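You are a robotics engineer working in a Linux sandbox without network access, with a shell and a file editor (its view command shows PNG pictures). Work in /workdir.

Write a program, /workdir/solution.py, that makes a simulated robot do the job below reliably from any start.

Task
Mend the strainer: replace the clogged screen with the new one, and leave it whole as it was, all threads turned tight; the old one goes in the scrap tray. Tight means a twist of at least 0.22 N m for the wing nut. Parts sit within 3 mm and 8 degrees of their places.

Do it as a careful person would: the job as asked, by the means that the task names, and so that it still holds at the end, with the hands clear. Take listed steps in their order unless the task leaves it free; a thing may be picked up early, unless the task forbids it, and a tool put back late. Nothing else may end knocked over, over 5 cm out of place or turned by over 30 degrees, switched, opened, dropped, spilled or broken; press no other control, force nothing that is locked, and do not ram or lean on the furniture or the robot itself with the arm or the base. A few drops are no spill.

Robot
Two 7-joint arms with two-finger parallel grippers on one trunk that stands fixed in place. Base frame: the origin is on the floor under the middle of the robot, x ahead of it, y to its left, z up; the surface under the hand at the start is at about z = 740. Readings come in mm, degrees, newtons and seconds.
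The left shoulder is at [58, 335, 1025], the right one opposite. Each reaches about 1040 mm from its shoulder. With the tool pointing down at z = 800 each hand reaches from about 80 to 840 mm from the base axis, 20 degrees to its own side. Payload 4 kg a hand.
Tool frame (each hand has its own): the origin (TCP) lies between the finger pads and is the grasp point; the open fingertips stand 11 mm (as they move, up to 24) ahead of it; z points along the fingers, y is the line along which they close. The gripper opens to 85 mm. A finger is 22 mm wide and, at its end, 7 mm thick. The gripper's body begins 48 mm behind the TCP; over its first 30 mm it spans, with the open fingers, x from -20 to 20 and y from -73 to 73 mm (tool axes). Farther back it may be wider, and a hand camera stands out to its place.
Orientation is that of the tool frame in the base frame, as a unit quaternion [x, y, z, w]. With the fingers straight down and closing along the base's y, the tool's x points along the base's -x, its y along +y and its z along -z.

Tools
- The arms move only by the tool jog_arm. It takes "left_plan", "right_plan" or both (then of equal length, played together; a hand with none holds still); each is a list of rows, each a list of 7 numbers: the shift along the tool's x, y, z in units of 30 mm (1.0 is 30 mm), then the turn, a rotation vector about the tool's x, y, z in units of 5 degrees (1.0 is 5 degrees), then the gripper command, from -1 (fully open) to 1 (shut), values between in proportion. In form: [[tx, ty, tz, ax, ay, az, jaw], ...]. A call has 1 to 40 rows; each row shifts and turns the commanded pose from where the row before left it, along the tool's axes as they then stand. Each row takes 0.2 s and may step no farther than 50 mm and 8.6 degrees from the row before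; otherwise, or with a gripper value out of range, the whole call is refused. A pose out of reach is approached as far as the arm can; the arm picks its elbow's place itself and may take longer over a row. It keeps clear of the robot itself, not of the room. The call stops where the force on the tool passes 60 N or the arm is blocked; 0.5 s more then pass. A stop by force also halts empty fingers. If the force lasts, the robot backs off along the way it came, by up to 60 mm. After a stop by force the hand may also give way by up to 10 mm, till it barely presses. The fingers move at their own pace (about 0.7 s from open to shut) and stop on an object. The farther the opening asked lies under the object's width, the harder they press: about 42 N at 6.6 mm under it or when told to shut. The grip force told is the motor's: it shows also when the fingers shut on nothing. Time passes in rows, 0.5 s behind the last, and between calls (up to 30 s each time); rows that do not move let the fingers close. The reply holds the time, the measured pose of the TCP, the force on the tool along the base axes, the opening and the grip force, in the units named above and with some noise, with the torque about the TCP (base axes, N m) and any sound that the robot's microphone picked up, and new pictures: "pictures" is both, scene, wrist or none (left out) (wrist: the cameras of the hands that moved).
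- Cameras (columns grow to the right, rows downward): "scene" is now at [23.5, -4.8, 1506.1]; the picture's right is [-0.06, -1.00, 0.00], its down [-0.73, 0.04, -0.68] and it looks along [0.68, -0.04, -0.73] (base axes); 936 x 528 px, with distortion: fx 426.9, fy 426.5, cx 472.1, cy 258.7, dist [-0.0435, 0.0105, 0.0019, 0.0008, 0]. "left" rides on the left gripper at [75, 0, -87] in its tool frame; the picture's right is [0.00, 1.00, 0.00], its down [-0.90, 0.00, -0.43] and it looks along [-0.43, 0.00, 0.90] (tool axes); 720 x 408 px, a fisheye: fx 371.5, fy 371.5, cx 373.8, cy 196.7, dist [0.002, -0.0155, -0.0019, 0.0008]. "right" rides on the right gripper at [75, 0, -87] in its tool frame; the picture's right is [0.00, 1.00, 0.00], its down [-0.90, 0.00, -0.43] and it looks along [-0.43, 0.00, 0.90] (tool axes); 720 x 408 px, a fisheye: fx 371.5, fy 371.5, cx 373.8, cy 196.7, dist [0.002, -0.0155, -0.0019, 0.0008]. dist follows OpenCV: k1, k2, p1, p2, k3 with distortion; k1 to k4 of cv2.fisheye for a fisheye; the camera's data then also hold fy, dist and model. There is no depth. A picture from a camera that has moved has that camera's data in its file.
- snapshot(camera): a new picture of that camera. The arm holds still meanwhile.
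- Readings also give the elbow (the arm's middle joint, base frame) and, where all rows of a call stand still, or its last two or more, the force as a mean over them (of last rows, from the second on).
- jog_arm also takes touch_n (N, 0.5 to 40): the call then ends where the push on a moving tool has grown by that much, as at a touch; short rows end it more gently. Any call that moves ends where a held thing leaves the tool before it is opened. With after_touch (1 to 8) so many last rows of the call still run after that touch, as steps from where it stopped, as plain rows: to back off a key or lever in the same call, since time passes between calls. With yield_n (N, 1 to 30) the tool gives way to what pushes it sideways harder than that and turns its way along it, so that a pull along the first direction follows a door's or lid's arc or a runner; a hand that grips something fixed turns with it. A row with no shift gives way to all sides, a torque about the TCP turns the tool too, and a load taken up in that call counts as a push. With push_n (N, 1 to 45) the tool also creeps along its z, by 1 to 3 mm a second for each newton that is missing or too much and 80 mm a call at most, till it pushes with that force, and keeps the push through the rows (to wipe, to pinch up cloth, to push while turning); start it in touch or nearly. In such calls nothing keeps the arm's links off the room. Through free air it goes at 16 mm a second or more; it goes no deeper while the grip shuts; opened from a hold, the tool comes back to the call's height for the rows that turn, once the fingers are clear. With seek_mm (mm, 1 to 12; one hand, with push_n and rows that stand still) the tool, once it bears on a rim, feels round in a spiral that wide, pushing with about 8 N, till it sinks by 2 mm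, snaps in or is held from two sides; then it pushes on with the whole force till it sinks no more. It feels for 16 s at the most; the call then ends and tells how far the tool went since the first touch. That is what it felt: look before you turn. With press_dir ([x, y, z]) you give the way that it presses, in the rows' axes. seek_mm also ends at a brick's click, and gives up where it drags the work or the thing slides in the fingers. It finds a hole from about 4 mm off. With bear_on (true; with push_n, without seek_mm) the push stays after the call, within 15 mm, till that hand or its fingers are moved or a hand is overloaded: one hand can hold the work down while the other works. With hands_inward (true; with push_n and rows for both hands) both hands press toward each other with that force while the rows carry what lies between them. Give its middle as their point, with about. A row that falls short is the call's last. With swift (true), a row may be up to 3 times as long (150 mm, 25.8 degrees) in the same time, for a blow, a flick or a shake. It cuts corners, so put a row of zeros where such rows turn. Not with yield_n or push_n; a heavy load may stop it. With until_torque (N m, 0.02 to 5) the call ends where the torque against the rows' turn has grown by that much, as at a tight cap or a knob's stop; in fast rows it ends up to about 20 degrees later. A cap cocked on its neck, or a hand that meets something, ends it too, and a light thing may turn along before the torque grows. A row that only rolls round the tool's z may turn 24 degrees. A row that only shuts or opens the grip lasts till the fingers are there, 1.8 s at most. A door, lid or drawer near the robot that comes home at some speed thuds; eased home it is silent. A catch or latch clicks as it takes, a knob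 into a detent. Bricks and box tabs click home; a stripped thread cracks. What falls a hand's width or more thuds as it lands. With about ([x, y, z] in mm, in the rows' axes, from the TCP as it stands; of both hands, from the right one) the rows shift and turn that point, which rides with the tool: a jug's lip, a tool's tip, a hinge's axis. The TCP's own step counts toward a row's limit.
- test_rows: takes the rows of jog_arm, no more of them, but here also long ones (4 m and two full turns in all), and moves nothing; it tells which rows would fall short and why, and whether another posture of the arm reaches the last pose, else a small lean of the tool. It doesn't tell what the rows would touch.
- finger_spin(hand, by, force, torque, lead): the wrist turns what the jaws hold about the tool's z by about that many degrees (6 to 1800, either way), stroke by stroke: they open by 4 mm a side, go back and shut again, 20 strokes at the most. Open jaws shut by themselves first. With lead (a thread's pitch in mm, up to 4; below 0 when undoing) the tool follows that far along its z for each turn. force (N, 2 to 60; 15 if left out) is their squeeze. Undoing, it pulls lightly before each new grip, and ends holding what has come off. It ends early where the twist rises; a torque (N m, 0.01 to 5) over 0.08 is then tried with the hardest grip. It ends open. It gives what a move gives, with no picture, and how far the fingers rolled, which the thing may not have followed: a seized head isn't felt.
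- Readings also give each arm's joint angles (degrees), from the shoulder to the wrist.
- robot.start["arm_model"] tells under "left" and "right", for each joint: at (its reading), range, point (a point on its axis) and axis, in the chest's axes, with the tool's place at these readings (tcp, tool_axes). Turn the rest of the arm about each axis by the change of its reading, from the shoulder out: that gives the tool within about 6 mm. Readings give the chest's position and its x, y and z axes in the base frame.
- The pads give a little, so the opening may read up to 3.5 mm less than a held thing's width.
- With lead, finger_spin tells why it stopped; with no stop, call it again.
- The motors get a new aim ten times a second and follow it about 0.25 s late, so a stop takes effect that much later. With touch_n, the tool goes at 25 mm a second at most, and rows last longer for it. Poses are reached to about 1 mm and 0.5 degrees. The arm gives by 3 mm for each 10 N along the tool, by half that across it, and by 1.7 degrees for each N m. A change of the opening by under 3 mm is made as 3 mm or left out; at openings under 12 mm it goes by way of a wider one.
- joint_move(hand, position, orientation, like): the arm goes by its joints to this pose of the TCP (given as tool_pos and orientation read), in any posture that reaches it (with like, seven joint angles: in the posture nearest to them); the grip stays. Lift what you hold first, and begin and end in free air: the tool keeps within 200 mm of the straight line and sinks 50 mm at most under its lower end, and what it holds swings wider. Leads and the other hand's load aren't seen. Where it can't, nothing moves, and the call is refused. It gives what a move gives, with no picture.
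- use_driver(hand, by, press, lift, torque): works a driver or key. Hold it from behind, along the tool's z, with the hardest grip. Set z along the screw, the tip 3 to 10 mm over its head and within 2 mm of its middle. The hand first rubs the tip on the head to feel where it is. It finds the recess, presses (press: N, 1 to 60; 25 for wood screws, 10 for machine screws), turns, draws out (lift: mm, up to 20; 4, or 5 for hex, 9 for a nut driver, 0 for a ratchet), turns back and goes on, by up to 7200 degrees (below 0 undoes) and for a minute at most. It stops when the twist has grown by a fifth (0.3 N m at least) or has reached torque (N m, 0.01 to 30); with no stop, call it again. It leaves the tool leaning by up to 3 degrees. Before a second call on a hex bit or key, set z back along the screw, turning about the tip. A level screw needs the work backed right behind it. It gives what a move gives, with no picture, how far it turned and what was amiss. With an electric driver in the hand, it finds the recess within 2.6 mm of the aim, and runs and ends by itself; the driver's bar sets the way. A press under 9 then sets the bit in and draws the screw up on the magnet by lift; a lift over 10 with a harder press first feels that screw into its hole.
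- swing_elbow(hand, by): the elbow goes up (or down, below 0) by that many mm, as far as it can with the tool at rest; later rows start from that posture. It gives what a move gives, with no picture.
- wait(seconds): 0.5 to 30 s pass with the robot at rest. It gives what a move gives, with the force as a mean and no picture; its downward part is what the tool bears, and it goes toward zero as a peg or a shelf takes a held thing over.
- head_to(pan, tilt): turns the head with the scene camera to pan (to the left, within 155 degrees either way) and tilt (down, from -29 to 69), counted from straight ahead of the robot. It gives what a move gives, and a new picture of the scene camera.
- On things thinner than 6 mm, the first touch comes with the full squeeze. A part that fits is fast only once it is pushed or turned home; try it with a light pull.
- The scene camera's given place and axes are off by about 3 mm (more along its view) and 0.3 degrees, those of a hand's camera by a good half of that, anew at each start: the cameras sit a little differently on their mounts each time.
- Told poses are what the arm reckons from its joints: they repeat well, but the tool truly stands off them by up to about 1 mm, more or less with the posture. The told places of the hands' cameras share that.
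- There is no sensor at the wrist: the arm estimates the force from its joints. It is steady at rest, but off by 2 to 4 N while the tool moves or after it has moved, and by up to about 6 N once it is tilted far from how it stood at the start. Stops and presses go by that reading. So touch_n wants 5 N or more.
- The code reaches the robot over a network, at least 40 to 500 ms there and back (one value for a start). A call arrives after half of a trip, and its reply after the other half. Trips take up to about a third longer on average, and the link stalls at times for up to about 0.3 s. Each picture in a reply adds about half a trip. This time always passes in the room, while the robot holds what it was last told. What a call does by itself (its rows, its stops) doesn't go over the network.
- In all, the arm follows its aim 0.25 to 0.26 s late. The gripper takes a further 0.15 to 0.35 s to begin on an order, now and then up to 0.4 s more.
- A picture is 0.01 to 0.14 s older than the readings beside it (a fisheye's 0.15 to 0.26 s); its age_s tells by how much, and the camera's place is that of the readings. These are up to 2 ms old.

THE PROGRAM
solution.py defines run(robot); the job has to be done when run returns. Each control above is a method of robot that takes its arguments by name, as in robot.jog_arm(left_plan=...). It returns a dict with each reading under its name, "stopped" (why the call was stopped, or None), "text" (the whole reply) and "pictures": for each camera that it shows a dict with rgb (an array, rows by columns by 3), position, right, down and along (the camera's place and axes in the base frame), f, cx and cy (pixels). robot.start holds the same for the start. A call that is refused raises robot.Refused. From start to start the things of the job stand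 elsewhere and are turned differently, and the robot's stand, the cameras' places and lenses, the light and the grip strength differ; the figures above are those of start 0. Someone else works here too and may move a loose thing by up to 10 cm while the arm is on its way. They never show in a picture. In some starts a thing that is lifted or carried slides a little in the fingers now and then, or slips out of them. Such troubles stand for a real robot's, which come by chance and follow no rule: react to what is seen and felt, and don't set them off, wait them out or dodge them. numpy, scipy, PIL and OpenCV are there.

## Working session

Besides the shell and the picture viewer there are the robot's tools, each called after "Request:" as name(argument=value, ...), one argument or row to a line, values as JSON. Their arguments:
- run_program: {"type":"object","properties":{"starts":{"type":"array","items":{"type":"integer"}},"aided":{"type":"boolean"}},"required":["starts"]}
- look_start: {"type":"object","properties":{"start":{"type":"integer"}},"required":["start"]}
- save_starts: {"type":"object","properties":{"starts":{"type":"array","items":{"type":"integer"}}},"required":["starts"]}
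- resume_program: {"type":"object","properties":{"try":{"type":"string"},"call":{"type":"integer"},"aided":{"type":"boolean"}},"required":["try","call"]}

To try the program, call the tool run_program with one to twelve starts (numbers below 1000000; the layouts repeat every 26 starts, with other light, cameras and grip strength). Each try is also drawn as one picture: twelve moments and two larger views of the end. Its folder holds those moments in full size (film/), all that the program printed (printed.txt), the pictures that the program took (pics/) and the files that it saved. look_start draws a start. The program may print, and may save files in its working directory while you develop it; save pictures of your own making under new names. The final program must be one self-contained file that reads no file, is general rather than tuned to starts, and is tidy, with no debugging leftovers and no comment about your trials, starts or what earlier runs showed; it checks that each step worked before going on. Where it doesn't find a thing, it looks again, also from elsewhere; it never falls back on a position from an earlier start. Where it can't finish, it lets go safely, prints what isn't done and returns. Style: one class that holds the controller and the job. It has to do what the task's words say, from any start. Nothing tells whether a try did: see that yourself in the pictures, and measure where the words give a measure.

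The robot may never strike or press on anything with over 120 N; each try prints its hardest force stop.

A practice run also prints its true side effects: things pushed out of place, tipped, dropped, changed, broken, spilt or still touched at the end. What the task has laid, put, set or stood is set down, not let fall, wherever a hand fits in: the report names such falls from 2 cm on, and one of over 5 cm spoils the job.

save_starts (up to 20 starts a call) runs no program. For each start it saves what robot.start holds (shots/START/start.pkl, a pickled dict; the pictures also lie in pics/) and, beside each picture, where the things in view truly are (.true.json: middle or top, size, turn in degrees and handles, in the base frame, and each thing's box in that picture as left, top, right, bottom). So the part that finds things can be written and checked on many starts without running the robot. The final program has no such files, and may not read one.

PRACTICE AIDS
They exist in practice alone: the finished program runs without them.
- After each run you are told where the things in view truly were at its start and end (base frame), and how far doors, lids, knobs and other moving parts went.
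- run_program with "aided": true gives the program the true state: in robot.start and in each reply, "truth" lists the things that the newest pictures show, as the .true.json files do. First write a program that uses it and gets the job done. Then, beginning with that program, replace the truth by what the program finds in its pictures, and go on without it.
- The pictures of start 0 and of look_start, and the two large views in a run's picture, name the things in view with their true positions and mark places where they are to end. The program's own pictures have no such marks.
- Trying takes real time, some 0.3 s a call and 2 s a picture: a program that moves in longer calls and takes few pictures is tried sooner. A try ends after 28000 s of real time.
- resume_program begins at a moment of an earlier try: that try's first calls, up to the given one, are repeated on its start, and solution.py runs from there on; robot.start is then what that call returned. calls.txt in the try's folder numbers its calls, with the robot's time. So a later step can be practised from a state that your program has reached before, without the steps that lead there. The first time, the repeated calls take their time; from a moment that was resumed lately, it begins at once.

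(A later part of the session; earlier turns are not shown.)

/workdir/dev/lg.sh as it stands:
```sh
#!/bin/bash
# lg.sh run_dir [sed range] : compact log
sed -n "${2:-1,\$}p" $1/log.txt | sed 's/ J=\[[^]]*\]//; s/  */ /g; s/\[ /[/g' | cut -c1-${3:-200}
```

```bash
cd /workdir; cat dev/wrap.py; cat dev/dv.py; cat dev/mkres.py; cat dev/mont.py; for s in 104 105 106 107 109; do echo == $s; grep -n -E "^AT|Trouble|!!|^STATE" runs/021_start$s/log.txt | cut -c1-170 | head -40; done
```

```text
# ---- development wrapper (logging only) ----
import sys as _sys, pickle as _pickle, time as _time, traceback as _tb, os as _os
np.set_printoptions(precision=1, suppress=True, linewidth=220)
_TR = {'t': [], 'n': 0, 'time': 0}
_TN = {'nut': 'wing nut', 'ring': 'ring', 'new screen': 'new screen', 'old screen': 'clogged', 'housing': 'housing', 'tray': 'tray'}
def _truth(kind, foot):
    c = [t for t in _TR['t'] if (_TN[kind] in t['name'] or kind == 'ring' and 'gasket' in t['name']) and 'centre' in t]
    if not c: return ''
    t = min(c, key=lambda t: np.linalg.norm(np.array(t['centre'][:2]) - foot[:2]))
    return f"T={t['centre']} z{t.get('foot_top_z')} yaw {t['yaw']} tilt {t['tilt']}"
def _watch(call):
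    W = _TR.setdefault('w', {})
    for n in {t['name'] for t in _TR['t']}:
        now = [t for t in _TR['t'] if t['name'] == n and 'centre' in t]; old = W.setdefault(n, [])
        for t in now:
            v = np.r_[t['centre'], t['tilt']]
            if not any(np.linalg.norm(v[:2] - o[:2]) < 4 and abs(v[2] - o[2]) < 10 and abs(v[3] - o[3]) < 6 for o in old[-3:] if n == 'wing nut' or o is old[-1]):
                print(f"AT #{call} {n} {t['centre']} yaw {t['yaw']} tilt {t['tilt']}"); old.append(v)
class _Robot:
    def __init__(s, r): s.r = r; s.start = r.start; s.Refused = r.Refused; s.calls = 0
    def __getattr__(s, n):
        f = getattr(s.r, n)
        def call(**k):
            r = f(**k); s.calls += 1
            if r.get('pictures'): _TR['t'] = r.get('truth', []); _watch(s.calls)
            if 'time' in r: _TR['time'] = r['time']
            if n == 'jog_arm':
                h = 'left' if 'left_plan' in k else 'right'; m = _TR['m']
                ax = Rotation.from_quat(r[h + '_orientation']).as_matrix(); p = as_pose(r[h + '_tool_pos'], ax, m.aim[h][3])
                ex = [l[:150] for l in r['text'].split('\n') if not l.startswith(('left_', 'right_', 'time', 'chest', 'head pan')) and 'joints allow' not in l and 'changed by as much' not in l]
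                fr = _sys._getframe(2); who = fr.f_code.co_name + '<' + fr.f_back.f_code.co_name
                print(f"  #{s.calls} {r['time']} {who} {h[0]}{len(k[h + '_plan'])} {p} d={(p - m.aim[h])[:4]} F={r[h + '_wrist_force']} Tz={r[h + '_wrist_torque'][2]} w={r[h + '_grip_width']} g={r[h + '_gripper_force']} J={[int(v) for v in r[h + '_joint angles']]}", ex or '')
            return r
        return call
def _logged(f):
    def g(pic, kind, foot, axes, ways, fine=True):
        s = f(pic, kind, foot, axes, ways, fine); who = _sys._getframe(1).f_code.co_name
        if who not in ('scan', '<genexpr>'):
            print(f"FIT {who}<{_sys._getframe(2).f_code.co_name} pic{pic.get('n')} {kind} {s.score:.2f} foot={s.foot} d={s.foot - foot} hd={heading(s.axes[:, 0]):.1f} tilt={np.degrees(s.axes[:2, 2])} {_truth(kind, s.foot)}")
            _TR['fits'].append((who, pic.get('n'), {k: pic[k] for k in ('position', 'right', 'down', 'along', 'f', 'fy', 'cx', 'cy', 'dist', 'model')}, kind, foot, axes, tuple(s), _TR['t']))
        return s
    return g
fit = _logged(fit)
def _scanlog(f):
    def g(pic, kind, *a):
        r = f(pic, kind, *a); print('SCAN pic', pic.get('n'), kind, *[f"{s.score:.2f}@{s.foot.round()}" for s in r[:4]]); return r
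    return g
scan = _scanlog(scan)
class _Dev(StrainerMender):
    pass
def _hook(n):
    f = getattr(StrainerMender, n)
    def g(s, *a, **k):
        if n not in ('look', 'overview'): print(f"== {_TR['time']} {n}", *[x if isinstance(x, str) else x.__name__ for x in a if isinstance(x, str) or callable(x)])
        try: r = f(s, *a, **k)
        except RuntimeError as e: print('!!', n, e); raise
        if n in ('look', 'overview'):
            _TR['n'] += 1; r['n'] = _TR['n']; _os.makedirs('mine', exist_ok=True); cv2.imwrite(f"mine/{r['n']}.jpg", r['rgb'][..., ::-1], [cv2.IMWRITE_JPEG_QUALITY, 97, cv2.IMWRITE_JPEG_SAMPLING_FACTOR, 0x111111])
        if n in ('choose_grip', 'free_spot'): print('   ->', r if n == 'choose_grip' else r.foot)
        if n == 'calibrate': print('   ->', s.mount[s.hand][0])
        if n in ('persist', 'prepare'):
            print('STATE', s.robot.calls)
            _pickle.dump({k: ({a: tuple(b) if isinstance(b, Sighting) else b for a, b in v.items()} if isinstance(v, dict) else tuple(v) if isinstance(v, Sighting) else v) for k, v in vars(s).items() if k not in ('robot', 'state', 'steps')}, open(f'state_{s.robot.calls}.pkl', 'wb'))
        return r
    setattr(_Dev, n, g)
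for _n in 'look overview calibrate prepare search choose_grip free_spot pick bring set_down insert persist unscrew tighten let_go stand_up'.split():
    if hasattr(StrainerMender, _n): _hook(_n)
def run(robot):
    out = _sys.stdout; _sys.stdout = open('log.txt', 'w', buffering=1); _TR['fits'] = []
    if '_STATE' in globals():
        m = _Dev.__new__(_Dev); m.robot = _Robot(robot); m.robot.calls = _CALL; m.state = dict(robot.start); vars(m).update(_STATE)
        for d in (m.parts, m.seats): d.update({k: Sighting(*v) for k, v in d.items()})
        m.base = Sighting(*m.base); m.steps = lambda: StrainerMender.steps(m)[_FROM:]
        if 'left_tool_pos' not in m.state: m.state.update(m.robot.wait(seconds=0.5))
    else: m = _Dev(_Robot(robot))
    _TR['m'] = m
    try: (globals().get('_test') or _Dev.mend)(m)
    except Exception: _tb.print_exc(file=_sys.stdout)
    _pickle.dump(_TR['fits'], open('fits.pkl', 'wb')); _sys.stdout = out
    L = open('log.txt').read().split('\n')
    print('\n'.join([l[:110] for l in L if l.startswith(('Stopped', 'Trouble', 'Traceback')) or 'Error' in l][:5]))
import sys,json,glob,os,pickle,time
sys.path.insert(0,'/workdir/dev')
import numpy as np, cv2
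np.set_printoptions(precision=2,suppress=True,linewidth=200)
def load(f):
    p=json.load(open(f[:-4]+'.json')); p['rgb']=cv2.imread(f)[...,::-1].copy(); p['file']=f
    p.setdefault('model','pinhole'); return p
CAMAX=np.array([[0,1,0],[-0.903,0,-0.4297],[-0.4297,0,0.903]])
def toolpose(p):
    A=np.array([p['right'],p['down'],p['along']]); R=A.T@CAMAX
    return np.array(p['position'])-R@np.array([75,0,-87.]),R
def intool(p):
    q=dict(p); q['position']=np.array([75,0,-87.]); q['right'],q['down'],q['along']=CAMAX; return q
def draw(p,pix,pad=25,sc=4,cols=None,g=0.7,size=None):
    pix=pix.reshape(-1,2); lo=np.floor(pix.min(0)-pad).astype(int); hi=np.ceil(pix.max(0)+pad).astype(int)
    if size: sc=size/max(hi-lo)
    M=np.array([[sc,0,-lo[0]*sc],[0,sc,-lo[1]*sc]],float)
    im=cv2.warpAffine((255*(p['rgb'][...,::-1]/255.)**g).astype(np.uint8),M,tuple(int(v) for v in (hi-lo)*sc),flags=cv2.INTER_CUBIC)
    for i,q in enumerate(pix): cv2.circle(im,tuple(int(round(v*16)) for v in (q-lo)*sc),12,(0,255,0) if cols is None else cols[i],-1,cv2.LINE_AA,4)
    return im
def mont(ims,cols,out,labels=None):
    h=max(i.shape[0] for i in ims); w=max(i.shape[1] for i in ims)
    W=np.zeros((h*((len(ims)+cols-1)//cols),w*cols,3),np.uint8)
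    for k,i in enumerate(ims):
        i=i.copy()
        if labels: cv2.putText(i,str(labels[k]),(3,12),0,0.4,(0,255,255),1)
        W[(k//cols)*h:(k//cols)*h+i.shape[0],(k%cols)*w:(k%cols)*w+i.shape[1]]=i
    cv2.imwrite(out,W)
CAL={2:{'right':[-2.29,-1.4,4.27],'left':[-0.34,0.47,0.51]}}
def loadc(f,s=2):
    p=load(f); t,R=toolpose(p); p['tool']=(t,R)
    p['position']=np.array(p['position'])+R@np.array(CAL[s]['left' if 'left' in f else 'right']); return p
def show(p,kind,s,size=260,pad=12):
    import vis
    sh=vis.SHAPES[kind]; S=np.concatenate([vis.silhouette(p,sh.solids,s.foot,s.axes)]+[r[0] for r in sh.rims])
    return draw(p,vis.project(p,S.mean(1)@s.axes.T+s.foot),pad=pad,size=size)
def fits(run):
    out=[]
    for who,n,cam,kind,foot,axes,s,tr in pickle.load(open(f'/workdir/runs/{run}/fits.pkl','rb')):
        p=dict(cam); p['rgb']=cv2.imread(f'/workdir/runs/{run}/mine/{n}.jpg')[...,::-1].copy(); p['n']=n
        out.append((who,p,kind,foot,axes,s,tr))
    return out
# mkres.py run_dir call step_index [extra code file] -> dev/x.py
import sys,pickle,numpy as np
S=pickle.load(open(f'{sys.argv[1]}/state_{sys.argv[2]}.pkl','rb'))
if 'arms' not in S:
    st=pickle.load(open('/workdir/shots/0/start.pkl','rb')); S['arms']={}
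    for h in('left','right'):
        m=st['arm_model'][h]; j=np.array(m['point']); l=np.linalg.norm(np.diff(np.vstack([j[1::2],m['tcp']]),axis=0),axis=1)
        S['arms'][h]=(np.r_[j[0,:2],j[1,2]]+st['chest position'],l[:2].sum(),l[2])
open('/workdir/dev/x.py','w').write(f'''
_STATE=_pickle.loads({pickle.dumps(S)!r})
_FROM={sys.argv[3]}
_CALL={sys.argv[2]}
'''+(open(sys.argv[4]).read() if len(sys.argv)>4 else ''))
print(S['arms'],S['parts'].keys(),S['hand'])
import sys, cv2, numpy as np
# usage: mont.py out cols scale [r] [crop=x0,y0,x1,y1] files...
out=sys.argv[1]; cols=int(sys.argv[2]); sc=float(sys.argv[3]); a=sys.argv[4:]
rot=False; crop=None; gam=1
while a and (a[0]=='r' or a[0].startswith(('crop=','g='))):
    if a[0]=='r': rot=True
    elif a[0].startswith('g='): gam=float(a[0][2:])
    else: crop=[int(v) for v in a[0][5:].split(',')]
    a=a[1:]
ims=[]
for f in a:
    im=cv2.imread(f)
    if crop: im=im[crop[1]:crop[3],crop[0]:crop[2]]
    if rot: im=im[::-1,::-1]
    if gam!=1: im=(255*(im/255.)**gam).astype(np.uint8)
    im=cv2.resize(im,None,fx=sc,fy=sc,interpolation=cv2.INTER_CUBIC if sc>1 else cv2.INTER_AREA)
    cv2.putText(im,'/'.join(f.split('/')[-3::2])[-28:],(4,14),0,0.45,(0,255,0),1)
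    ims.append(im)
h=max(i.shape[0] for i in ims); w=max(i.shape[1] for i in ims)
W=np.zeros((h*((len(ims)+cols-1)//cols),w*cols,3),np.uint8)
for k,i in enumerate(ims): W[(k//cols)*h:(k//cols)*h+i.shape[0],(k%cols)*w:(k%cols)*w+i.shape[1]]=i
cv2.imwrite(out,W)
== 104
5:AT #3 scrap tray [730.0, -220.0, 757.0] yaw -90.0 tilt 0
6:AT #3 new screen [575.0, 32.0, 783.0] yaw 59.0 tilt 0
7:AT #3 strainer housing [680.0, 40.0, 847.0] yaw -90.0 tilt 0
8:AT #3 wing nut [680.0, 102.0, 914.0] yaw -90.0 tilt 0
9:AT #3 wing nut [680.0, -22.0, 914.0] yaw -90.0 tilt 0
22:AT #14 leaflet [972.0, -155.0, 873.0] yaw -90.0 tilt 0
39:STATE 27
130:!! bring stopped in row 13 (left hand): the held thing left the tool; the commanded pose is now the measured one
131:Trouble with the left nut: stopped in row 13 (left hand): the held thing left the tool; the commanded pose is now the measured one.
137:AT #116 wing nut [717.0, 360.0, 748.0] yaw 106.0 tilt 118
141:STATE 118
242:AT #213 wing nut [530.0, -90.0, 752.0] yaw -91.0 tilt 0
244:STATE 213
271:AT #232 strainer housing [519.0, 210.0, 795.0] yaw -90.0 tilt 0
272:AT #232 screen gasket [680.0, 40.0, 871.0] yaw -90.0 tilt 0
273:AT #232 clogged screen [680.0, 40.0, 835.0] yaw -90.0 tilt 0
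275:STATE 232
302:AT #251 screen gasket [450.0, 50.0, 744.0] yaw -90.0 tilt 0
304:STATE 251
323:AT #265 clogged screen [730.0, -221.0, 906.0] yaw -89.0 tilt 0
333:AT #273 clogged screen [729.0, -219.0, 787.0] yaw -89.0 tilt 0
335:STATE 273
353:AT #285 new screen [679.0, 39.0, 905.0] yaw 59.0 tilt 0
359:AT #290 new screen [680.0, 40.0, 835.0] yaw 59.0 tilt 0
361:STATE 290
381:AT #304 screen gasket [679.0, 40.0, 908.0] yaw -83.0 tilt 0
389:AT #310 screen gasket [679.0, 41.0, 871.0] yaw -83.0 tilt 0
391:STATE 310
407:AT #320 strainer housing [679.0, 39.0, 961.0] yaw -91.0 tilt 0
415:AT #327 strainer housing [680.0, 40.0, 847.0] yaw -90.0 tilt 0
417:STATE 327
425:!! pick it is not where it was
426:Trouble with the left nut: it is not where it was.
441:!! pick it is not where it was
442:Trouble with the left nut: it is not where it was.
457:!! pick it is not where it was
458:Trouble with the left nut: it is not where it was.
473:!! pick it is not where it was
474:Trouble with the left nut: it is not where it was.
487:!! pick it is not where it was
== 105
5:AT #3 scrap tray [684.0, -151.0, 757.0] yaw -163.0 tilt 0
6:AT #3 wing nut [630.0, 52.0, 914.0] yaw -90.0 tilt 0
7:AT #3 wing nut [630.0, -72.0, 914.0] yaw -90.0 tilt 0
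8:AT #3 new screen [502.0, 215.0, 783.0] yaw 39.0 tilt 0
9:AT #3 strainer housing [630.0, -10.0, 847.0] yaw -90.0 tilt 0
22:AT #14 leaflet [911.0, -271.0, 873.0] yaw -93.0 tilt 0
39:STATE 27
137:AT #119 wing nut [480.0, 59.0, 752.0] yaw -90.0 tilt 0
139:STATE 119
218:!! bring stopped in row 27 (right hand): the held thing left the tool; the commanded pose is now the measured one
219:Trouble with the right nut: stopped in row 27 (right hand): the held thing left the tool; the commanded pose is now the measured one.
225:AT #196 wing nut [349.0, 58.0, 748.0] yaw 8.0 tilt 118
227:STATE 196
254:AT #215 clogged screen [630.0, -10.0, 835.0] yaw -90.0 tilt 0
255:AT #215 strainer housing [430.0, -121.0, 795.0] yaw -90.0 tilt 0
256:AT #215 screen gasket [630.0, -10.0, 871.0] yaw -90.0 tilt 0
258:STATE 215
281:AT #230 screen gasket [521.0, -262.0, 744.0] yaw -90.0 tilt 0
283:STATE 230
302:AT #244 clogged screen [681.0, -159.0, 904.0] yaw -89.0 tilt 0
309:AT #249 clogged screen [684.0, -151.0, 787.0] yaw -90.0 tilt 0
311:STATE 249
330:AT #262 new screen [629.0, -9.0, 905.0] yaw 38.0 tilt 1
338:AT #269 new screen [630.0, -11.0, 835.0] yaw 38.0 tilt 0
340:STATE 269
360:AT #283 screen gasket [630.0, -12.0, 907.0] yaw -90.0 tilt 0
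369:AT #290 screen gasket [629.0, -11.0, 871.0] yaw -90.0 tilt 0
371:STATE 290
393:AT #306 strainer housing [629.0, -11.0, 960.0] yaw -90.0 tilt 0
403:AT #315 strainer housing [630.0, -11.0, 847.0] yaw -90.0 tilt 0
405:STATE 315
426:AT #330 wing nut [630.0, 52.0, 946.0] yaw -90.0 tilt 0
432:AT #335 wing nut [630.0, 52.0, 922.0] yaw -90.0 tilt 0
511:STATE 411
520:!! pick it is not where it was
521:Trouble with the right nut: it is not where it was.
534:!! pick it is not where it was
535:Trouble with the right nut: it is not where it was.
554:!! pick it is not where it was
555:Trouble with the right nut: it is not where it was.
== 106
5:AT #3 strainer housing [630.0, -10.0, 847.0] yaw -90.0 tilt 0
6:AT #3 new screen [509.0, 27.0, 783.0] yaw -159.0 tilt 0
7:AT #3 scrap tray [680.0, -270.0, 757.0] yaw -90.0 tilt 0
8:AT #3 wing nut [630.0, 52.0, 914.0] yaw -90.0 tilt 0
9:AT #3 wing nut [630.0, -72.0, 914.0] yaw -90.0 tilt 0
22:AT #14 leaflet [893.0, -383.0, 873.0] yaw -86.0 tilt 0
39:STATE 27
128:AT #110 wing nut [530.0, 149.0, 752.0] yaw -91.0 tilt 0
130:STATE 110
224:AT #198 wing nut [521.0, -160.0, 752.0] yaw -90.0 tilt 0
226:STATE 198
251:AT #215 strainer housing [391.0, 249.0, 795.0] yaw -90.0 tilt 0
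252:AT #215 clogged screen [630.0, -10.0, 835.0] yaw -90.0 tilt 0
254:STATE 215
263:AT #218 screen gasket [630.0, -10.0, 871.0] yaw -90.0 tilt 0
280:AT #232 screen gasket [431.0, -81.0, 744.0] yaw -90.0 tilt 0
282:STATE 232
297:AT #242 clogged screen [678.0, -273.0, 900.0] yaw -90.0 tilt 0
305:AT #248 clogged screen [679.0, -271.0, 787.0] yaw -90.0 tilt 0
307:STATE 248
323:AT #258 new screen [630.0, -11.0, 905.0] yaw -159.0 tilt 0
331:AT #265 new screen [630.0, -11.0, 835.0] yaw -159.0 tilt 0
333:STATE 265
351:AT #277 screen gasket [631.0, -11.0, 907.0] yaw -90.0 tilt 1
361:AT #285 screen gasket [630.0, -11.0, 871.0] yaw -90.0 tilt 0
363:STATE 285
383:AT #299 strainer housing [628.0, -16.0, 952.0] yaw -92.0 tilt 0
385:!! insert it is not seen in the fingers
386:Trouble with the housing: it is not seen in the fingers.
398:AT #306 strainer housing [391.0, 244.0, 795.0] yaw -92.0 tilt 0
421:AT #322 strainer housing [629.0, -14.0, 960.0] yaw -91.0 tilt 0
431:AT #331 strainer housing [630.0, -11.0, 847.0] yaw -90.0 tilt 0
433:STATE 331
455:AT #347 wing nut [629.0, 53.0, 948.0] yaw 90.0 tilt 0
463:AT #354 wing nut [630.0, 52.0, 922.0] yaw 90.0 tilt 0
552:STATE 440
566:AT #450 wing nut [567.0, -112.0, 752.0] yaw -85.0 tilt 0
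568:!! pick the fingers did not get round it
569:Trouble with the right nut: the fingers did not get round it.
578:!! choose_grip no grip reaches the right nut
== 107
5:AT #3 scrap tray [641.0, -110.0, 757.0] yaw -39.0 tilt 0
6:AT #3 strainer housing [680.0, 40.0, 847.0] yaw -90.0 tilt 0
7:AT #3 wing nut [680.0, 102.0, 914.0] yaw -90.0 tilt 0
8:AT #3 wing nut [680.0, -22.0, 914.0] yaw -90.0 tilt 0
9:AT #3 new screen [755.0, 168.0, 783.0] yaw -163.0 tilt 0
22:AT #14 leaflet [897.0, -259.0, 873.0] yaw -88.0 tilt 0
39:STATE 27
136:AT #118 wing nut [530.0, 109.0, 752.0] yaw -91.0 tilt 0
138:STATE 118
233:AT #207 wing nut [479.0, -11.0, 752.0] yaw -90.0 tilt 0
235:STATE 207
254:!! bring stopped in row 24 (left hand): the held thing left the tool; the commanded pose is now the measured one
255:Trouble with the housing: stopped in row 24 (left hand): the held thing left the tool; the commanded pose is now the measured one.
261:AT #222 strainer housing [609.0, 285.0, 766.0] yaw -158.0 tilt 89
262:AT #222 clogged screen [680.0, 40.0, 835.0] yaw -90.0 tilt 0
263:AT #222 screen gasket [680.0, 40.0, 871.0] yaw -90.0 tilt 0
284:!! search the housing was not found
285:Trouble with the housing: the housing was not found.
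312:!! search the housing was not found
313:Trouble with the housing: the housing was not found.
340:!! search the housing was not found
341:Trouble with the housing: the housing was not found.
367:!! search the housing was not found
368:Trouble with the housing: the housing was not found.
395:!! search the housing was not found
396:Trouble with the housing: the housing was not found.
422:!! search the housing was not found
423:Trouble with the housing: the housing was not found.
427:!! persist the housing could not be handled
== 109
5:AT #3 new screen [684.0, 169.0, 783.0] yaw 168.0 tilt 0
6:AT #3 scrap tray [680.0, -220.0, 757.0] yaw -90.0 tilt 0
7:AT #3 wing nut [630.0, 102.0, 914.0] yaw -90.0 tilt 0
8:AT #3 wing nut [630.0, -22.0, 914.0] yaw -90.0 tilt 0
9:AT #3 strainer housing [630.0, 40.0, 847.0] yaw -90.0 tilt 0
22:AT #14 leaflet [879.0, -310.0, 873.0] yaw -84.0 tilt 0
39:STATE 27
130:AT #112 wing nut [530.0, 201.0, 752.0] yaw -91.0 tilt 0
132:STATE 112
223:AT #197 wing nut [521.0, -111.0, 752.0] yaw -91.0 tilt 0
225:STATE 197
248:AT #212 screen gasket [630.0, 40.0, 871.0] yaw -90.0 tilt 0
249:AT #212 clogged screen [630.0, 39.0, 835.0] yaw -90.0 tilt 0
250:AT #212 strainer housing [420.0, 38.0, 795.0] yaw -90.0 tilt 0
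252:STATE 212
278:AT #230 screen gasket [420.0, 229.0, 744.0] yaw -91.0 tilt 0
280:STATE 230
297:AT #242 clogged screen [680.0, -220.0, 905.0] yaw -89.0 tilt 0
304:AT #247 clogged screen [679.0, -219.0, 787.0] yaw -89.0 tilt 0
306:STATE 247
325:AT #260 new screen [629.0, 40.0, 904.0] yaw 168.0 tilt 0
331:AT #265 new screen [630.0, 39.0, 835.0] yaw 168.0 tilt 0
333:STATE 265
351:AT #277 screen gasket [630.0, 40.0, 907.0] yaw -91.0 tilt 0
360:AT #284 screen gasket [630.0, 39.0, 871.0] yaw -90.0 tilt 0
362:STATE 284
379:AT #295 strainer housing [630.0, 42.0, 961.0] yaw -90.0 tilt 0
388:AT #303 strainer housing [630.0, 40.0, 847.0] yaw -90.0 tilt 0
390:STATE 303
400:AT #309 wing nut [553.0, 141.0, 752.0] yaw -87.0 tilt 0
402:!! pick the fingers did not get round it
403:Trouble with the left nut: the fingers did not get round it.
429:AT #328 wing nut [631.0, 103.0, 946.0] yaw 90.0 tilt 0
438:AT #336 wing nut [630.0, 102.0, 922.0] yaw 90.0 tilt 0
439:AT #336 wing nut [521.0, -111.0, 752.0] yaw -91.0 tilt 0
524:STATE 418
543:AT #431 wing nut [632.0, -21.0, 945.0] yaw -91.0 tilt 0
552:AT #439 wing nut [630.0, -22.0, 922.0] yaw -91.0 tilt 0
560:AT #445 wing nut [630.0, 102.0, 914.0] yaw 66.0 tilt 0
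634:STATE 517
```

```bash
cd /workdir; dev/lg.sh runs/021_start104 116,142 260; echo; dev/lg.sh runs/021_start105 205,228 260; echo; dev/lg.sh runs/021_start107 236,266 260; echo; dev/lg.sh runs/021_start106 364,400 260
```

```text
 #100 225.2 unscrew<g l12 [679.9 102.3 934. 104.8 0.1 -0.1] d=[-0.4 0.1 0.2 -0.2] F=[-0.7, -0.6, 0.0] Tz=-0.2 w=53.6 g=0.1 
FIT sight_seated<read_nut pic22 nut 0.70 foot=[680.3 102.2 908.5] d=[-0.2 -0. -1.5] hd=89.8 tilt=[0. 0.] T=[680.0, 102.0, 921.0] z[909.0, 933.0] yaw 89.0 tilt 0
 #102 227.0 grip_nut<unscrew l1 [679.9 102.3 934.1 104.5 0.1 -0.1] d=[-0.4 0.1 0.3 -0.3] F=[-0.9, 0.1, 0.2] Tz=-0.18 w=53.6 g=0.0 
 #103 231.6 unscrew<g l11 [680.4 102.3 934.6 284.7 0. 0.3] d=[0.1 0.1 0.8 -0.3] F=[-0.2, 0.0, 3.8] Tz=-0.23 w=18.5 g=23.6 
 #104 232.9 unscrew<g l2 [680.5 102.3 934.6 284.7 0. 0.2] d=[0.2 0.1 -3.2 -0.3] F=[0.1, -0.4, -4.3] Tz=-0.24 w=18.5 g=23.8 
 #105 237.9 unscrew<g l12 [679.8 102.7 933.4 104.8 0.1 -0.2] d=[-0.5 0.5 -0.4 -0.2] F=[-0.1, -1.9, 0.4] Tz=-0.13 w=53.6 g=0.0 
FIT sight_seated<read_nut pic23 nut 0.70 foot=[680.1 102.2 909.1] d=[-0.3 -0.1 -0.9] hd=89.9 tilt=[0. 0.] T=[680.0, 102.0, 922.0] z[910.0, 934.0] yaw -91.0 tilt 0
 #107 239.7 grip_nut<unscrew l1 [679.7 102.5 933.5 104.9 0.1 -0.2] d=[-0.6 0.3 -0.3 -0.1] F=[0.0, -1.9, 0.3] Tz=-0.14 w=53.6 g=0.1 
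 #108 240.9 settle<grip_nut l2 [679.7 102.5 935.7 104.9 0.1 -0.2] d=[-0.4 0.3 0.2 -0.1] F=[-1.4, -1.1, -0.4] Tz=-0.15 w=53.6 g=0.2 
 #109 245.6 unscrew<g l11 [680.3 101.9 935.6 284.9 -0.1 0.2] d=[0.2 -0.3 0.1 -0.1] F=[1.3, -1.1, -0.4] Tz=0.01 w=18.5 g=23.7 
 #110 246.8 unscrew<g l2 [680.5 101.9 939.2 284.8 0. 0.3] d=[0.4 -0.3 -0.3 -0.2] F=[0.1, -0.3, -0.5] Tz=-0.14 w=18.5 g=23.7 
 #111 248.5 lift<unscrew l4 [680. 102.1 955.7 285. 0. 0.3] d=[-0.1 -0.1 0.2 -0. ] F=[-0.5, -0.8, -1.4] Tz=-0.13 w=18.5 g=23.9 
== 248.5 bring
 #112 251.8 travel<bring l30 [613.2 128.7 955.6 204.2 0.2 0.2] d=[83.1 -31.2 69.6 99.2] F=[1.2, -1.5, 0.4] Tz=-0.23 w=0.0 g=18.4 ['heard: thud', 'stopped in row 13 (left hand): the held thing left the tool; the commanded pose is now the measured one']
!! bring stopped in row 13 (left hand): the held thing left the tool; the commanded pose is now the measured one
Trouble with the left nut: stopped in row 13 (left hand): the held thing left the tool; the commanded pose is now the measured one.
== 251.8 let_go
 #113 253.7 let_go<g l1 [613.1 128.3 955.6 204.2 0.2 0.2] d=[-0.1 -0.4 0. -0. ] F=[0.7, -1.7, 0.7] Tz=-0.22 w=54.0 g=0.0 
 #114 254.9 let_go<g l2 [613.1 128.3 955.6 204.2 0.2 0.2] d=[-0.1 -0.4 0. -0. ] F=[0.7, -1.7, 0.6] Tz=-0.22 w=54.0 g=0.1 
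== 254.9 search left nut
 #115 258.5 travel<park l13 [300.2 430.4 1079.9 204.3 -0. -0.1] d=[0.2 0.4 -0.1 0.1] F=[-0.4, -0.6, 0.3] Tz=0.05 w=54.0 g=0.2 
AT #116 wing nut [717.0, 360.0, 748.0] yaw 106.0 tilt 118
SCAN pic None nut 0.49@[715. 349. 740.] 0.42@[710. 376. 740.] 0.38@[708. 342. 740.] 0.33@[727. 349. 740.]
 #117 266.5 travel<views l28 [569.2 101. 1040.5 0. 9.8 -0.1] d=[-0.9 -1.2 0.5 0. ] F=[-1.4, -0.1, 0.5] Tz=-0.24 w=54.0 g=0.1 
SCAN pic None nut 0.55@[718. 347. 740.] 0.41@[714. 376. 740.] 0.38@[726. 348. 740.] 0.33@[722. 372. 740.]
STATE 118
== 266.5 persist set_aside right nut

 #181 360.5 grip_nut<unscrew r1 [629.7 -73.1 933.5 -254.7 0.1 -0.1] d=[-0.2 -0. -0.7 0. ] F=[1.3, 1.1, 0.8] Tz=0.14 w=54.4 g=0.0 
 #182 361.5 settle<grip_nut r2 [629.7 -72.9 934.5 -254.7 0.1 -0.1] d=[-0.1 0.2 -0.2 0. ] F=[0.5, -0.3, -0.2] Tz=0.07 w=54.4 g=0.0 
 #183 365.8 unscrew<g r10 [628.5 -71.4 934.6 -74.7 -0.2 0.1] d=[-1.3 1.7 -0.1 0.3] F=[-1.2, 2.7, 0.7] Tz=0.0 w=18.4 g=39.9 
 #184 366.8 unscrew<g r2 [628.6 -71.4 934.6 -74.7 -0.3 -0. ] d=[-1.2 1.7 -4.1 0.3] F=[-0.1, 3.4, -3.4] Tz=0.03 w=18.4 g=39.6 
 #185 371.2 unscrew<g r12 [630.1 -72.8 934.2 -255.3 -0. -0.2] d=[0.3 0.3 -0.5 -0.3] F=[0.8, -0.9, -0.1] Tz=0.02 w=54.4 g=0.0 
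FIT sight_seated<read_nut pic36 nut 0.67 foot=[629.9 -73.1 909.3] d=[1. 0.3 -0.7] hd=90.0 tilt=[0. 0.] T=[630.0, -72.0, 921.0] z[909.0, 933.0] yaw 90.0 tilt 0
 #187 372.3 grip_nut<unscrew r1 [630.1 -73. 934.4 -255.2 -0. -0.2] d=[0.3 0.1 -0.3 -0.2] F=[0.7, -0.8, 0.0] Tz=0.01 w=54.4 g=0.1 
 #188 373.3 settle<grip_nut r2 [630.1 -73.1 935.5 -255.2 -0. -0.2] d=[0.2 -0. -0.2 -0.2] F=[1.2, -1.0, 0.3] Tz=0.01 w=54.4 g=0.2 
 #189 377.4 unscrew<g r10 [629.2 -71.5 936.2 -74.6 -0.4 -0.3] d=[-0.7 1.6 0.5 0.4] F=[-2.3, 1.8, -1.2] Tz=0.03 w=18.4 g=40.2 
 #190 378.4 unscrew<g r2 [629.2 -71.8 938.9 -74.6 -0.4 -0.3] d=[-0.7 1.3 -0.8 0.4] F=[-1.8, 3.1, -1.8] Tz=0.13 w=18.4 g=39.9 
 #191 379.8 lift<unscrew r4 [629.8 -73.1 955.8 -75. -0.1 -0.2] d=[-0.1 -0. 0.1 -0. ] F=[2.3, -0.2, -0.3] Tz=0.03 w=18.4 g=40.1 
== 379.8 bring
 #192 385.6 travel<bring r30 [479.7 -93.2 948.1 -254.9 -0.3 -0. ] d=[-0.2 -0.1 62.1 0.1] F=[1.0, 1.0, -1.4] Tz=0.08 w=0.0 g=29.5 ['heard: thud', 'stopped in row 27 (right hand): the held thing left the tool; the commanded pose is now the measured one']
!! bring stopped in row 27 (right hand): the held thing left the tool; the commanded pose is now the measured one
Trouble with the right nut: stopped in row 27 (right hand): the held thing left the tool; the commanded pose is now the measured one.
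== 385.6 let_go
 #193 387.3 let_go<g r1 [480. -93.4 947.9 -254.9 -0.1 -0.1] d=[0.3 -0.2 -0.2 0. ] F=[1.2, 0.9, -1.5] Tz=0.07 w=54.4 g=0.1 
 #194 388.7 let_go<g r4 [479.8 -93.2 978.7 -254.9 -0.1 -0.1] d=[0.1 0. 0.6 0. ] F=[-0.5, -0.3, 0.5] Tz=0.14 w=54.4 g=0.0 
== 388.7 search right nut
 #195 391.6 travel<park r11 [300.1 -429.8 1079.9 -254.8 -0.1 -0.1] d=[0.1 0.2 -0.1 0.1] F=[1.1, 0.4, -1.5] Tz=0.08 w=54.4 g=0.0 
AT #196 wing nut [349.0, 58.0, 748.0] yaw 8.0 tilt 118
SCAN pic None nut 0.52@[336. 55. 740.] 0.46@[324. 57. 740.] 0.44@[354. 57. 740.] 0.41@[731. -38. 740.]
STATE 196
== 391.6 persist set_aside housing

== 495.2 persist set_aside housing
== 495.2 free_spot housing
 -> [530. 290. 740.]
== 495.2 pick housing
== 495.2 choose_grip housing
 -> ['left', (-20, 0), np.float64(90.4013434221925), np.float64(90.4013434221925)]
 #208 500.5 travel<park r18 [300.1 -429.2 1081.3 -254.5 -0.1 0.1] d=[0.1 0.8 1.3 0.3] F=[-0.2, 0.6, 0.5] Tz=0.0 w=54.5 g=0.0 
 #209 502.1 pick<g l1 [299. 429.2 1080.2 105. -0. 0. ] d=[-1. -0.8 0.2 0. ] F=[0.1, 0.1, -0.3] Tz=-0.04 w=85.3 g=0.1 
 #210 506.1 travel<pick l15 [680.5 40. 1002.5 90.4 -20. -0. ] d=[-0.1 -0.1 -1.7 0. ] F=[0.3, 0.1, 0.0] Tz=-0.02 w=85.3 g=0.0 
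FIT sight<pick pic39 housing 0.56 foot=[680.1 39.6 792. ] d=[-0.5 -0.5 0. ] hd=89.9 tilt=[0. 0.] T=[680.0, 40.0, 847.0] z[792.0, 902.0] yaw -90.0 tilt 0
 #212 508.2 pick<g l2 [680.1 40.5 1002.8 90. -19.9 -0. ] d=[-0. 0.9 -1.4 0.1] F=[0.0, 0.3, -0.3] Tz=-0.02 w=85.3 g=0.0 
 #213 513.9 settle<pick l24 [680.1 39.7 888.1 89.9 -19.9 -0. ] d=[-0. 0.1 -2.1 -0. ] F=[0.3, -0.2, 1.3] Tz=0.0 w=85.3 g=0.0 
 #214 515.2 settle<pick l2 [680.3 39.9 889.3 89.9 -20. -0.1] d=[0.2 0.3 -0.9 -0. ] F=[0.1, 0.1, 0.8] Tz=-0.07 w=85.3 g=0.1 
FIT sight<pick pic40 housing 0.38 foot=[680. 40.1 792. ] d=[-0.1 0.5 0. ] hd=89.9 tilt=[0. 0.] T=[680.0, 40.0, 847.0] z[792.0, 902.0] yaw -90.0 tilt 0
 #216 518.4 pick<g l2 [680.1 39.9 889.2 90.1 -20. -0.1] d=[-0. 0.3 -1. 0.1] F=[-0.3, 0.2, 1.3] Tz=-0.17 w=53.6 g=38.7 
 #217 523.1 lift<pick l19 [680.4 40.1 982.6 90.1 -20. -0.1] d=[0.3 0.5 -1.6 0.1] F=[0.2, -0.6, -4.8] Tz=-0.19 w=53.6 g=38.8 
== 523.1 bring
 #218 529.4 travel<bring l24 [530.3 289.5 962.4 90.4 -19.9 0.2] d=[0.1 -0.4 0.4 0. ] F=[-1.2, 0.2, 0.5] Tz=0.1 w=0.0 g=5.3 ['heard: thud', 'stopped in row 24 (left hand): the held thing left the tool; the commanded pose is now the measured one']
!! bring stopped in row 24 (left hand): the held thing left the tool; the commanded pose is now the measured one
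Trouble with the housing: stopped in row 24 (left hand): the held thing left the tool; the commanded pose is now the measured one.
== 529.4 let_go
 #219 531.3 let_go<g l1 [530.3 289.4 962.5 90.4 -19.9 0.2] d=[0. -0.1 0.1 0. ] F=[-1.0, 0.5, 0.5] Tz=0.12 w=85.3 g=0.0 
 #220 532.6 let_go<g l2 [530.3 289.4 962.5 90.4 -19.9 0.2] d=[0. -0.1 0.1 0. ] F=[-1.2, 0.2, 0.4] Tz=0.12 w=85.3 g=0.1 
== 532.6 search housing
 #221 535.3 travel<park l9 [299.5 429.7 1079.7 90.5 -0.2 0. ] d=[-0.5 -0.3 -0.3 0.1] F=[-0.5, 0.4, 0.3] Tz=-0.07 w=85.3 g=0.0 
AT #222 strainer housing [609.0, 285.0, 766.0] yaw -158.0 tilt 89
AT #222 clogged screen [680.0, 40.0, 835.0] yaw -90.0 tilt 0
AT #222 screen gasket [680.0, 40.0, 871.0] yaw -90.0 tilt 0
SCAN pic 41 housing 0.31@[613. 92. 740.] 0.31@[704. 42. 740.] 0.29@[596. 181. 740.] 0.29@[816. -303. 740.]
 #223 569.6 travel<views l14 [570. 39.5 1039.3 0.1 10.1 0.3] d=[-0. -0.6 -0.7 0.1] F=[-0.8, -0.2, -0.5] Tz=-0.09 w=85.3 g=0.1 
SCAN pic 42 housing 0.26@[848. -416. 740.] 0.26@[855. -86. 740.] 0.25@[636. 170. 740.] 0.24@[810. -385. 740.]

== 648.0 persist install housing
== 648.0 pick housing
== 648.0 choose_grip housing
 -> ['right', (-20, 0), np.float64(-90.13586963520356), np.float64(-89.95571261767554)]
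 #286 650.1 pick<g r1 [629.3 -10.6 921. -44.6 0. -0.1] d=[-0.6 -0.3 -0.3 0. ] F=[1.4, 0.7, -1.0] Tz=0.08 w=85.2 g=0.1 
 #287 653.5 travel<pick r12 [390.1 250. 962.9 -90.1 -19.7 -0.2] d=[-0.2 0.2 0.9 0.1] F=[0.7, 0.4, -0.7] Tz=0.16 w=85.2 g=0.0 
FIT sight<pick pic57 housing 0.65 foot=[389.6 250.1 740. ] d=[-0.7 0.2 0. ] hd=89.9 tilt=[0. 0.] T=[391.0, 249.0, 795.0] z[740.0, 850.0] yaw -90.0 tilt 0
 #289 655.8 pick<g r2 [389.2 249.8 962.5 -90.1 -19.7 -0.2] d=[-0.4 -0.2 0.5 0.1] F=[1.3, 0.3, -0.4] Tz=0.21 w=85.2 g=0.1 
 #290 661.8 settle<pick r26 [388.9 250.3 837.4 -90.1 -19.7 -0.2] d=[-0.7 0.3 -0.8 0.1] F=[0.2, 0.8, -0.4] Tz=0.09 w=85.2 g=0.0 
 #291 663.1 settle<pick r2 [390.1 250.4 837.7 -90.1 -19.7 -0.2] d=[0.5 0.4 -0.5 0.1] F=[0.1, 0.4, -1.3] Tz=0.06 w=85.2 g=0.1 
 #292 664.4 settle<pick r2 [390.1 250.4 837.7 -90.1 -19.7 -0.2] d=[0.5 0.4 -0.5 0.1] F=[0.2, 0.3, -1.4] Tz=0.06 w=85.2 g=0.1 
 #293 665.7 settle<pick r2 [389.3 249.6 837.7 -90.1 -19.7 -0.2] d=[-0.3 -0.4 -0.5 0.1] F=[0.9, 1.1, -0.7] Tz=0.25 w=85.2 g=0.0 
FIT sight<pick pic58 housing 0.43 foot=[390.5 249.9 740. ] d=[0.9 -0.2 0. ] hd=89.7 tilt=[0. 0.] T=[391.0, 249.0, 795.0] z[740.0, 850.0] yaw -90.0 tilt 0
 #295 667.7 settle<pick r2 [390.1 249.4 837.5 -90.1 -19.7 -0.2] d=[-0.4 -0.4 -0.7 0.2] F=[1.0, 1.5, -1.8] Tz=0.27 w=85.2 g=0.0 
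 #296 670.1 pick<g r2 [390.5 249.4 837.6 -90.2 -19.8 -0.3] d=[-0. -0.4 -0.6 0.1] F=[1.5, 2.0, -1.5] Tz=0.23 w=53.6 g=28.5 
 #297 674.8 lift<pick r19 [390.7 249.9 931.1 -90.1 -19.9 -0.2] d=[0.2 0.1 -1.1 0.2] F=[1.9, 1.3, -5.2] Tz=0.2 w=53.6 g=28.5 
== 674.8 bring
 #298 680.1 travel<bring r22 [628.5 -12.2 1002.3 -90.2 -20.1 -0.1] d=[-1.1 -0.9 -1.3 -0.2] F=[0.7, 0.8, -5.9] Tz=0.11 w=54.1 g=28.6 
== 680.1 insert
AT #299 strainer housing [628.0, -16.0, 952.0] yaw -92.0 tilt 0
FIT measure_held<insert pic59 housing 0.15 foot=[627.8 -11.2 902.7] d=[-1. 0. -2.1] hd=89.8 tilt=[-0.2 -0.3] T=[628.0, -16.0, 952.0] z[897.0, 1008.0] yaw -92.0 tilt 0
!! insert it is not seen in the fingers
Trouble with the housing: it is not seen in the fingers.
== 680.1 let_go
== 680.1 free_spot housing
 -> [390. 249.6 740. ]
== 680.1 bring
 #300 685.4 travel<bring r18 [389.6 249.5 961.5 -90. -20.1 0.4] d=[0.1 0.8 -0.5 -0. ] F=[0.9, 0.8, -5.8] Tz=0.18 w=54.1 g=28.8 
== 685.4 set_down
 #301 686.7 lower<set_down r2 [390.8 249.5 961.6 -90.1 -19.6 -0.1] d=[0.8 0.4 -0.4 0. ] F=[1.1, 0.5, -5.4] Tz=0.17 w=54.1 g=28.3 
 #302 692.4 settle<<genexpr> r24 [390.1 248.9 846.5 -90.1 -19.6 -0.1] d=[0.1 -0.2 -1.1 0. ] F=[1.0, 1.5, -4.5] Tz=0.28 w=54.1 g=29.0 
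 #303 693.7 settle<<genexpr> r2 [390.2 249. 846.8 -90.1 -19.6 -0.1] d=[0.2 -0.1 -0.8 0. ] F=[1.1, 1.5, -4.4] Tz=0.27 w=54.1 g=28.5 
 #304 695.4 lower<set_down r9 [390.3 249.1 845.5 -90.1 -19.5 -0.1] d=[0.3 -0. 13.9 0. ] F=[0.8, -0.2, -1.6] Tz=0.21 w=54.1 g=28.5 
 #305 698.1 release<set_down r6 [390. 248.7 875.3 -90. -19.5 -0.2] d=[-0.3 -0.4 -0.2 0.1] F=[0.6, -0.1, -1.0] Tz=0.09 w=85.2 g=0.0 
AT #306 strainer housing [391.0, 244.0, 795.0] yaw -92.0 tilt 0
FIT sight<set_down pic60 housing 0.56 foot=[390.3 245.3 740. ] d=[-0.3 -3.7 0. ] hd=88.0 tilt=[0. 0.] T=[391.0, 244.0, 795.0] z[740.0, 850.0] yaw -92.0 tilt 0
 #307 700.0 let_go<g r1 [390. 248.7 875.5 -90. -19.5 -0.2] d=[-0.3 -0.4 0. 0.1] F=[0.5, -0.2, -0.9] Tz=0.09 w=85.2 g=0.0 
```

```bash
cd /workdir; ls runs/021_start104 runs/021_start104/film; cat runs/021_start104/printed.txt | head -30; dev/lg.sh runs/021_start106 553,585 260; echo; dev/lg.sh runs/021_start109 391,412 260
```

```text
runs/021_start104:
calls.txt
film
film.png
fits.pkl
log.txt
mine
pics
printed.txt
solution.py
state_118.pkl
state_213.pkl
state_232.pkl
state_251.pkl
state_27.pkl
state_273.pkl
state_290.pkl
state_310.pkl
state_327.pkl

runs/021_start104/film:
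00_0s.png
01_25s.png
02_57s.png
03_95s.png
04_136s.png
05_199s.png
06_311s.png
07_439s.png
08_572s.png
09_679s.png
10_759s.png
11_868s.png
Trouble with the left nut: stopped in row 13 (left hand): the held thing left the tool; the commanded pose is 
Trouble with the left nut: it is not where it was.
Trouble with the left nut: it is not where it was.
Trouble with the left nut: it is not where it was.
Trouble with the left nut: it is not where it was.
== 1028.3 persist fasten right nut
== 1028.3 pick right nut
== 1028.3 choose_grip right nut
 #441 1033.3 travel<park l16 [298.8 429.6 1079.2 75. -0.1 -0.3] d=[-1.2 -0.4 -0.8 0. ] F=[2.1, -0.3, 0.6] Tz=-0.01 w=54.1 g=0.0 
 -> ['right', array([0., -0.]), np.float64(-254.53066025374284), np.float64(-255.0)]
 #442 1035.0 pick<g r1 [300.5 -429.9 1081.4 -90. 0.2 -0.1] d=[0.5 0.1 1.4 0. ] F=[1.3, 1.5, 0.2] Tz=0.23 w=54.4 g=0.1 
 #443 1040.3 travel<pick r22 [520.7 -160.1 885.3 -254.5 0.1 -0.1] d=[-0.1 0.6 -0.7 0.1] F=[0.7, -0.6, -0.2] Tz=0.0 w=54.4 g=0.0 
FIT sight<pick pic84 nut 0.75 foot=[521.2 -159.7 740. ] d=[0.4 1. 0. ] hd=-90.9 tilt=[0. 0.] T=[521.0, -160.0, 752.0] z[740.0, 764.0] yaw -90.0 tilt 0
 #445 1042.4 pick<g r2 [520.5 -159.5 885.6 -255.8 0.1 -0.1] d=[-0.7 0.2 -0.4 0.2] F=[0.6, -0.3, -1.0] Tz=0.0 w=54.4 g=0.1 
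 #446 1048.3 settle<pick r25 [520.3 -159.3 765.6 -255.8 0.1 -0.1] d=[-0.9 0.4 -0.8 0.2] F=[0.6, 1.3, 0.3] Tz=0.14 w=54.4 g=0.1 
 #447 1049.6 settle<pick r2 [521.5 -159. 765.8 -255.8 0.1 -0.1] d=[0.3 0.7 -0.6 0.2] F=[1.1, 0.6, -0.4] Tz=0.06 w=54.4 g=0.1 
 #448 1050.9 settle<pick r2 [521.4 -160.3 766. -255.8 0.1 -0.1] d=[0.2 -0.6 -0.4 0.2] F=[0.9, 1.1, -0.2] Tz=0.09 w=54.4 g=0.0 
 #449 1052.2 settle<pick r2 [521.4 -160.3 766. -255.8 0.1 -0.1] d=[0.2 -0.6 -0.4 0.2] F=[0.9, 1.3, -0.1] Tz=0.08 w=54.4 g=0.0 
AT #450 wing nut [567.0, -112.0, 752.0] yaw -85.0 tilt 0
FIT sight<pick pic85 nut 0.02 foot=[525.6 -159.9 740. ] d=[4.4 -0.2 0. ] hd=-94.8 tilt=[0. 0.] T=[567.0, -112.0, 752.0] z[740.0, 764.0] yaw -85.0 tilt 0
!! pick the fingers did not get round it
Trouble with the right nut: the fingers did not get round it.
== 1052.2 let_go
 #451 1053.9 let_go<g r1 [521.4 -160.3 766. -255.8 0.1 -0.1] d=[0.2 -0.6 -0.4 0.2] F=[1.0, 1.3, -0.1] Tz=0.08 w=54.4 g=0.1 
 #452 1055.6 let_go<g r4 [521.2 -159.5 796. -255.8 0.1 -0.2] d=[0. 0.2 -0.4 0.2] F=[1.9, 1.0, -1.7] Tz=-0.06 w=54.4 g=0.1 
== 1055.6 search right nut
 #453 1059.7 travel<park r16 [300. -428.7 1081.7 -255.8 -0.2 0. ] d=[0. 1.3 1.7 0.2] F=[2.3, 1.9, -0.1] Tz=0.08 w=54.4 g=0.0 
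SCAN pic None nut 0.73@[566. -113. 740.] 0.36@[576. -103. 740.] 0.31@[568. -94. 740.] 0.26@[576. -131. 740.]
== 1059.7 pick right nut
== 1059.7 choose_grip right nut
!! choose_grip no grip reaches the right nut
!! pick no grip reaches the right nut
Trouble with the right nut: no grip reaches the right nut.
== 1059.7 let_go
 #455 1061.9 let_go<g r1 [300.3 -428.7 1081.5 -255.8 -0.3 0.2] d=[0.3 1.3 1.5 0.2] F=[2.4, 1.4, -0.2] Tz=0.03 w=54.4 g=0.0 
 #456 1063.2 let_go<g r2 [300.3 -428.7 1081.5 -255.8 -0.3 0.2] d=[0.3 1.3 1.5 0.2] F=[2.4, 1.3, -0.1] Tz=0.03 w=54.4 g=0.1 
== 1063.2 search right nut
 #457 1070.9 travel<views r34 [457.6 -113.5 1039.6 -0.2 -0.2 0.1] d=[1.5 -0.5 -0.4 -0.2] F=[1.5, 0.7, -0.3] Tz=0.1 w=54.4 g=0.0 

== 627.0 persist fasten left nut
== 627.0 pick left nut
== 627.0 choose_grip left nut
 -> ['left', array([-0., -0.]), np.float64(104.58542096923122), np.float64(105.0)]
 #304 628.6 pick<g l1 [630.3 39.9 920. 89.3 -20. 0. ] d=[0.2 0.4 -0.2 0. ] F=[-1.9, -0.7, -1.6] Tz=0.11 w=54.4 g=0.0 
 #305 632.1 travel<pick l14 [530.5 200.1 886.7 104.6 -0. -0.2] d=[0.2 -0.3 0.7 0. ] F=[-0.5, -2.2, -0.9] Tz=0.14 w=54.4 g=0.0 
FIT sight<pick pic61 nut 0.75 foot=[530.4 201.7 740. ] d=[0.1 1.3 0. ] hd=-91.4 tilt=[0. 0.] T=[530.0, 201.0, 752.0] z[740.0, 764.0] yaw -91.0 tilt 0
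 #307 633.5 pick<g l2 [530.1 201.3 886.4 103.6 0.1 -0.2] d=[-0.3 -0.4 0.4 0. ] F=[-0.8, -1.8, -0.9] Tz=0.02 w=54.4 g=0.1 
 #308 639.1 settle<pick l25 [530.1 201.4 766.5 103.6 0.1 -0.1] d=[-0.3 -0.3 0.1 0. ] F=[-1.8, -0.8, 1.4] Tz=0.12 w=54.4 g=0.0 
AT #309 wing nut [553.0, 141.0, 752.0] yaw -87.0 tilt 0
FIT sight<pick pic62 nut 0.01 foot=[528.8 203.2 740. ] d=[-1.6 1.4 0. ] hd=-87.4 tilt=[0. 0.] T=[553.0, 141.0, 752.0] z[740.0, 764.0] yaw -87.0 tilt 0
!! pick the fingers did not get round it
Trouble with the left nut: the fingers did not get round it.
== 639.1 let_go
 #310 640.3 let_go<g l1 [530.3 201.3 766.8 103.6 0.1 -0.2] d=[-0.1 -0.4 0.4 0. ] F=[-1.7, -0.8, 1.5] Tz=0.11 w=54.4 g=0.2 
 #311 641.8 let_go<g l4 [530.3 201.6 796.4 103.6 0.1 -0.2] d=[-0.1 -0.1 0. 0. ] F=[-0.2, -0.1, -1.3] Tz=-0.14 w=54.4 g=0.1 
== 641.8 search left nut
 #312 645.4 travel<park l15 [300.2 430.7 1079.9 103.6 -0.2 0. ] d=[0.2 0.7 -0.1 0. ] F=[-2.1, 1.0, -0.5] Tz=0.15 w=54.4 g=0.1 
SCAN pic None nut 0.72@[554. 142. 740.] 0.49@[554. 134. 740.] 0.26@[547. 133. 740.] 0.22@[620. 101. 740.]
== 645.4 pick left nut
== 645.4 choose_grip left nut
 -> ['left', array([-0., -0.]), np.float64(286.33248), np.float64(105.0)]
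```

```bash
cd /workdir; ls runs/021_start107/mine | sort -n | tail -25 | tr '\n' ' '; python3 dev/mont.py v/a.png 2 1.0 runs/021_start107/mine/41.jpg runs/021_start107/mine/43.jpg runs/021_start104/mine/24.jpg runs/021_start105/mine/37.jpg; grep -n "FIT sight<pick" runs/021_start104/log.txt | tail -4 | cut -c1-200
```

```text
64.jpg 65.jpg 66.jpg 67.jpg 68.jpg 69.jpg 70.jpg 71.jpg 72.jpg 73.jpg 74.jpg 75.jpg 76.jpg 77.jpg 78.jpg 79.jpg 80.jpg 81.jpg 82.jpg 83.jpg 84.jpg 85.jpg 86.jpg 87.jpg 88.jpg 472:FIT sight<pick pic71 nut 0.45 foot=[721.  361.7 740. ] d=[ 11.5 -13.4   0. ] hd=142.2 tilt=[0. 0.] T=[717.0, 360.0, 748.0] z[734.0, 762.0] yaw 106.0 tilt 118
486:FIT sight<pick pic73 nut 0.43 foot=[721.5 361.5 740. ] d=[ 11.6 -13.2   0. ] hd=143.1 tilt=[0. 0.] T=[717.0, 360.0, 748.0] z[734.0, 762.0] yaw 106.0 tilt 118
500:FIT sight<pick pic75 nut 0.40 foot=[711.8 370.9 740. ] d=[ 1.8 -4.2  0. ] hd=121.1 tilt=[0. 0.] T=[717.0, 360.0, 748.0] z[734.0, 762.0] yaw 106.0 tilt 118
516:FIT sight<pick pic78 nut 0.44 foot=[720.4 361.9 740. ] d=[  9.2 -11.5   0. ] hd=143.4 tilt=[0. 0.] T=[717.0, 360.0, 748.0] z[734.0, 762.0] yaw 106.0 tilt 118
```

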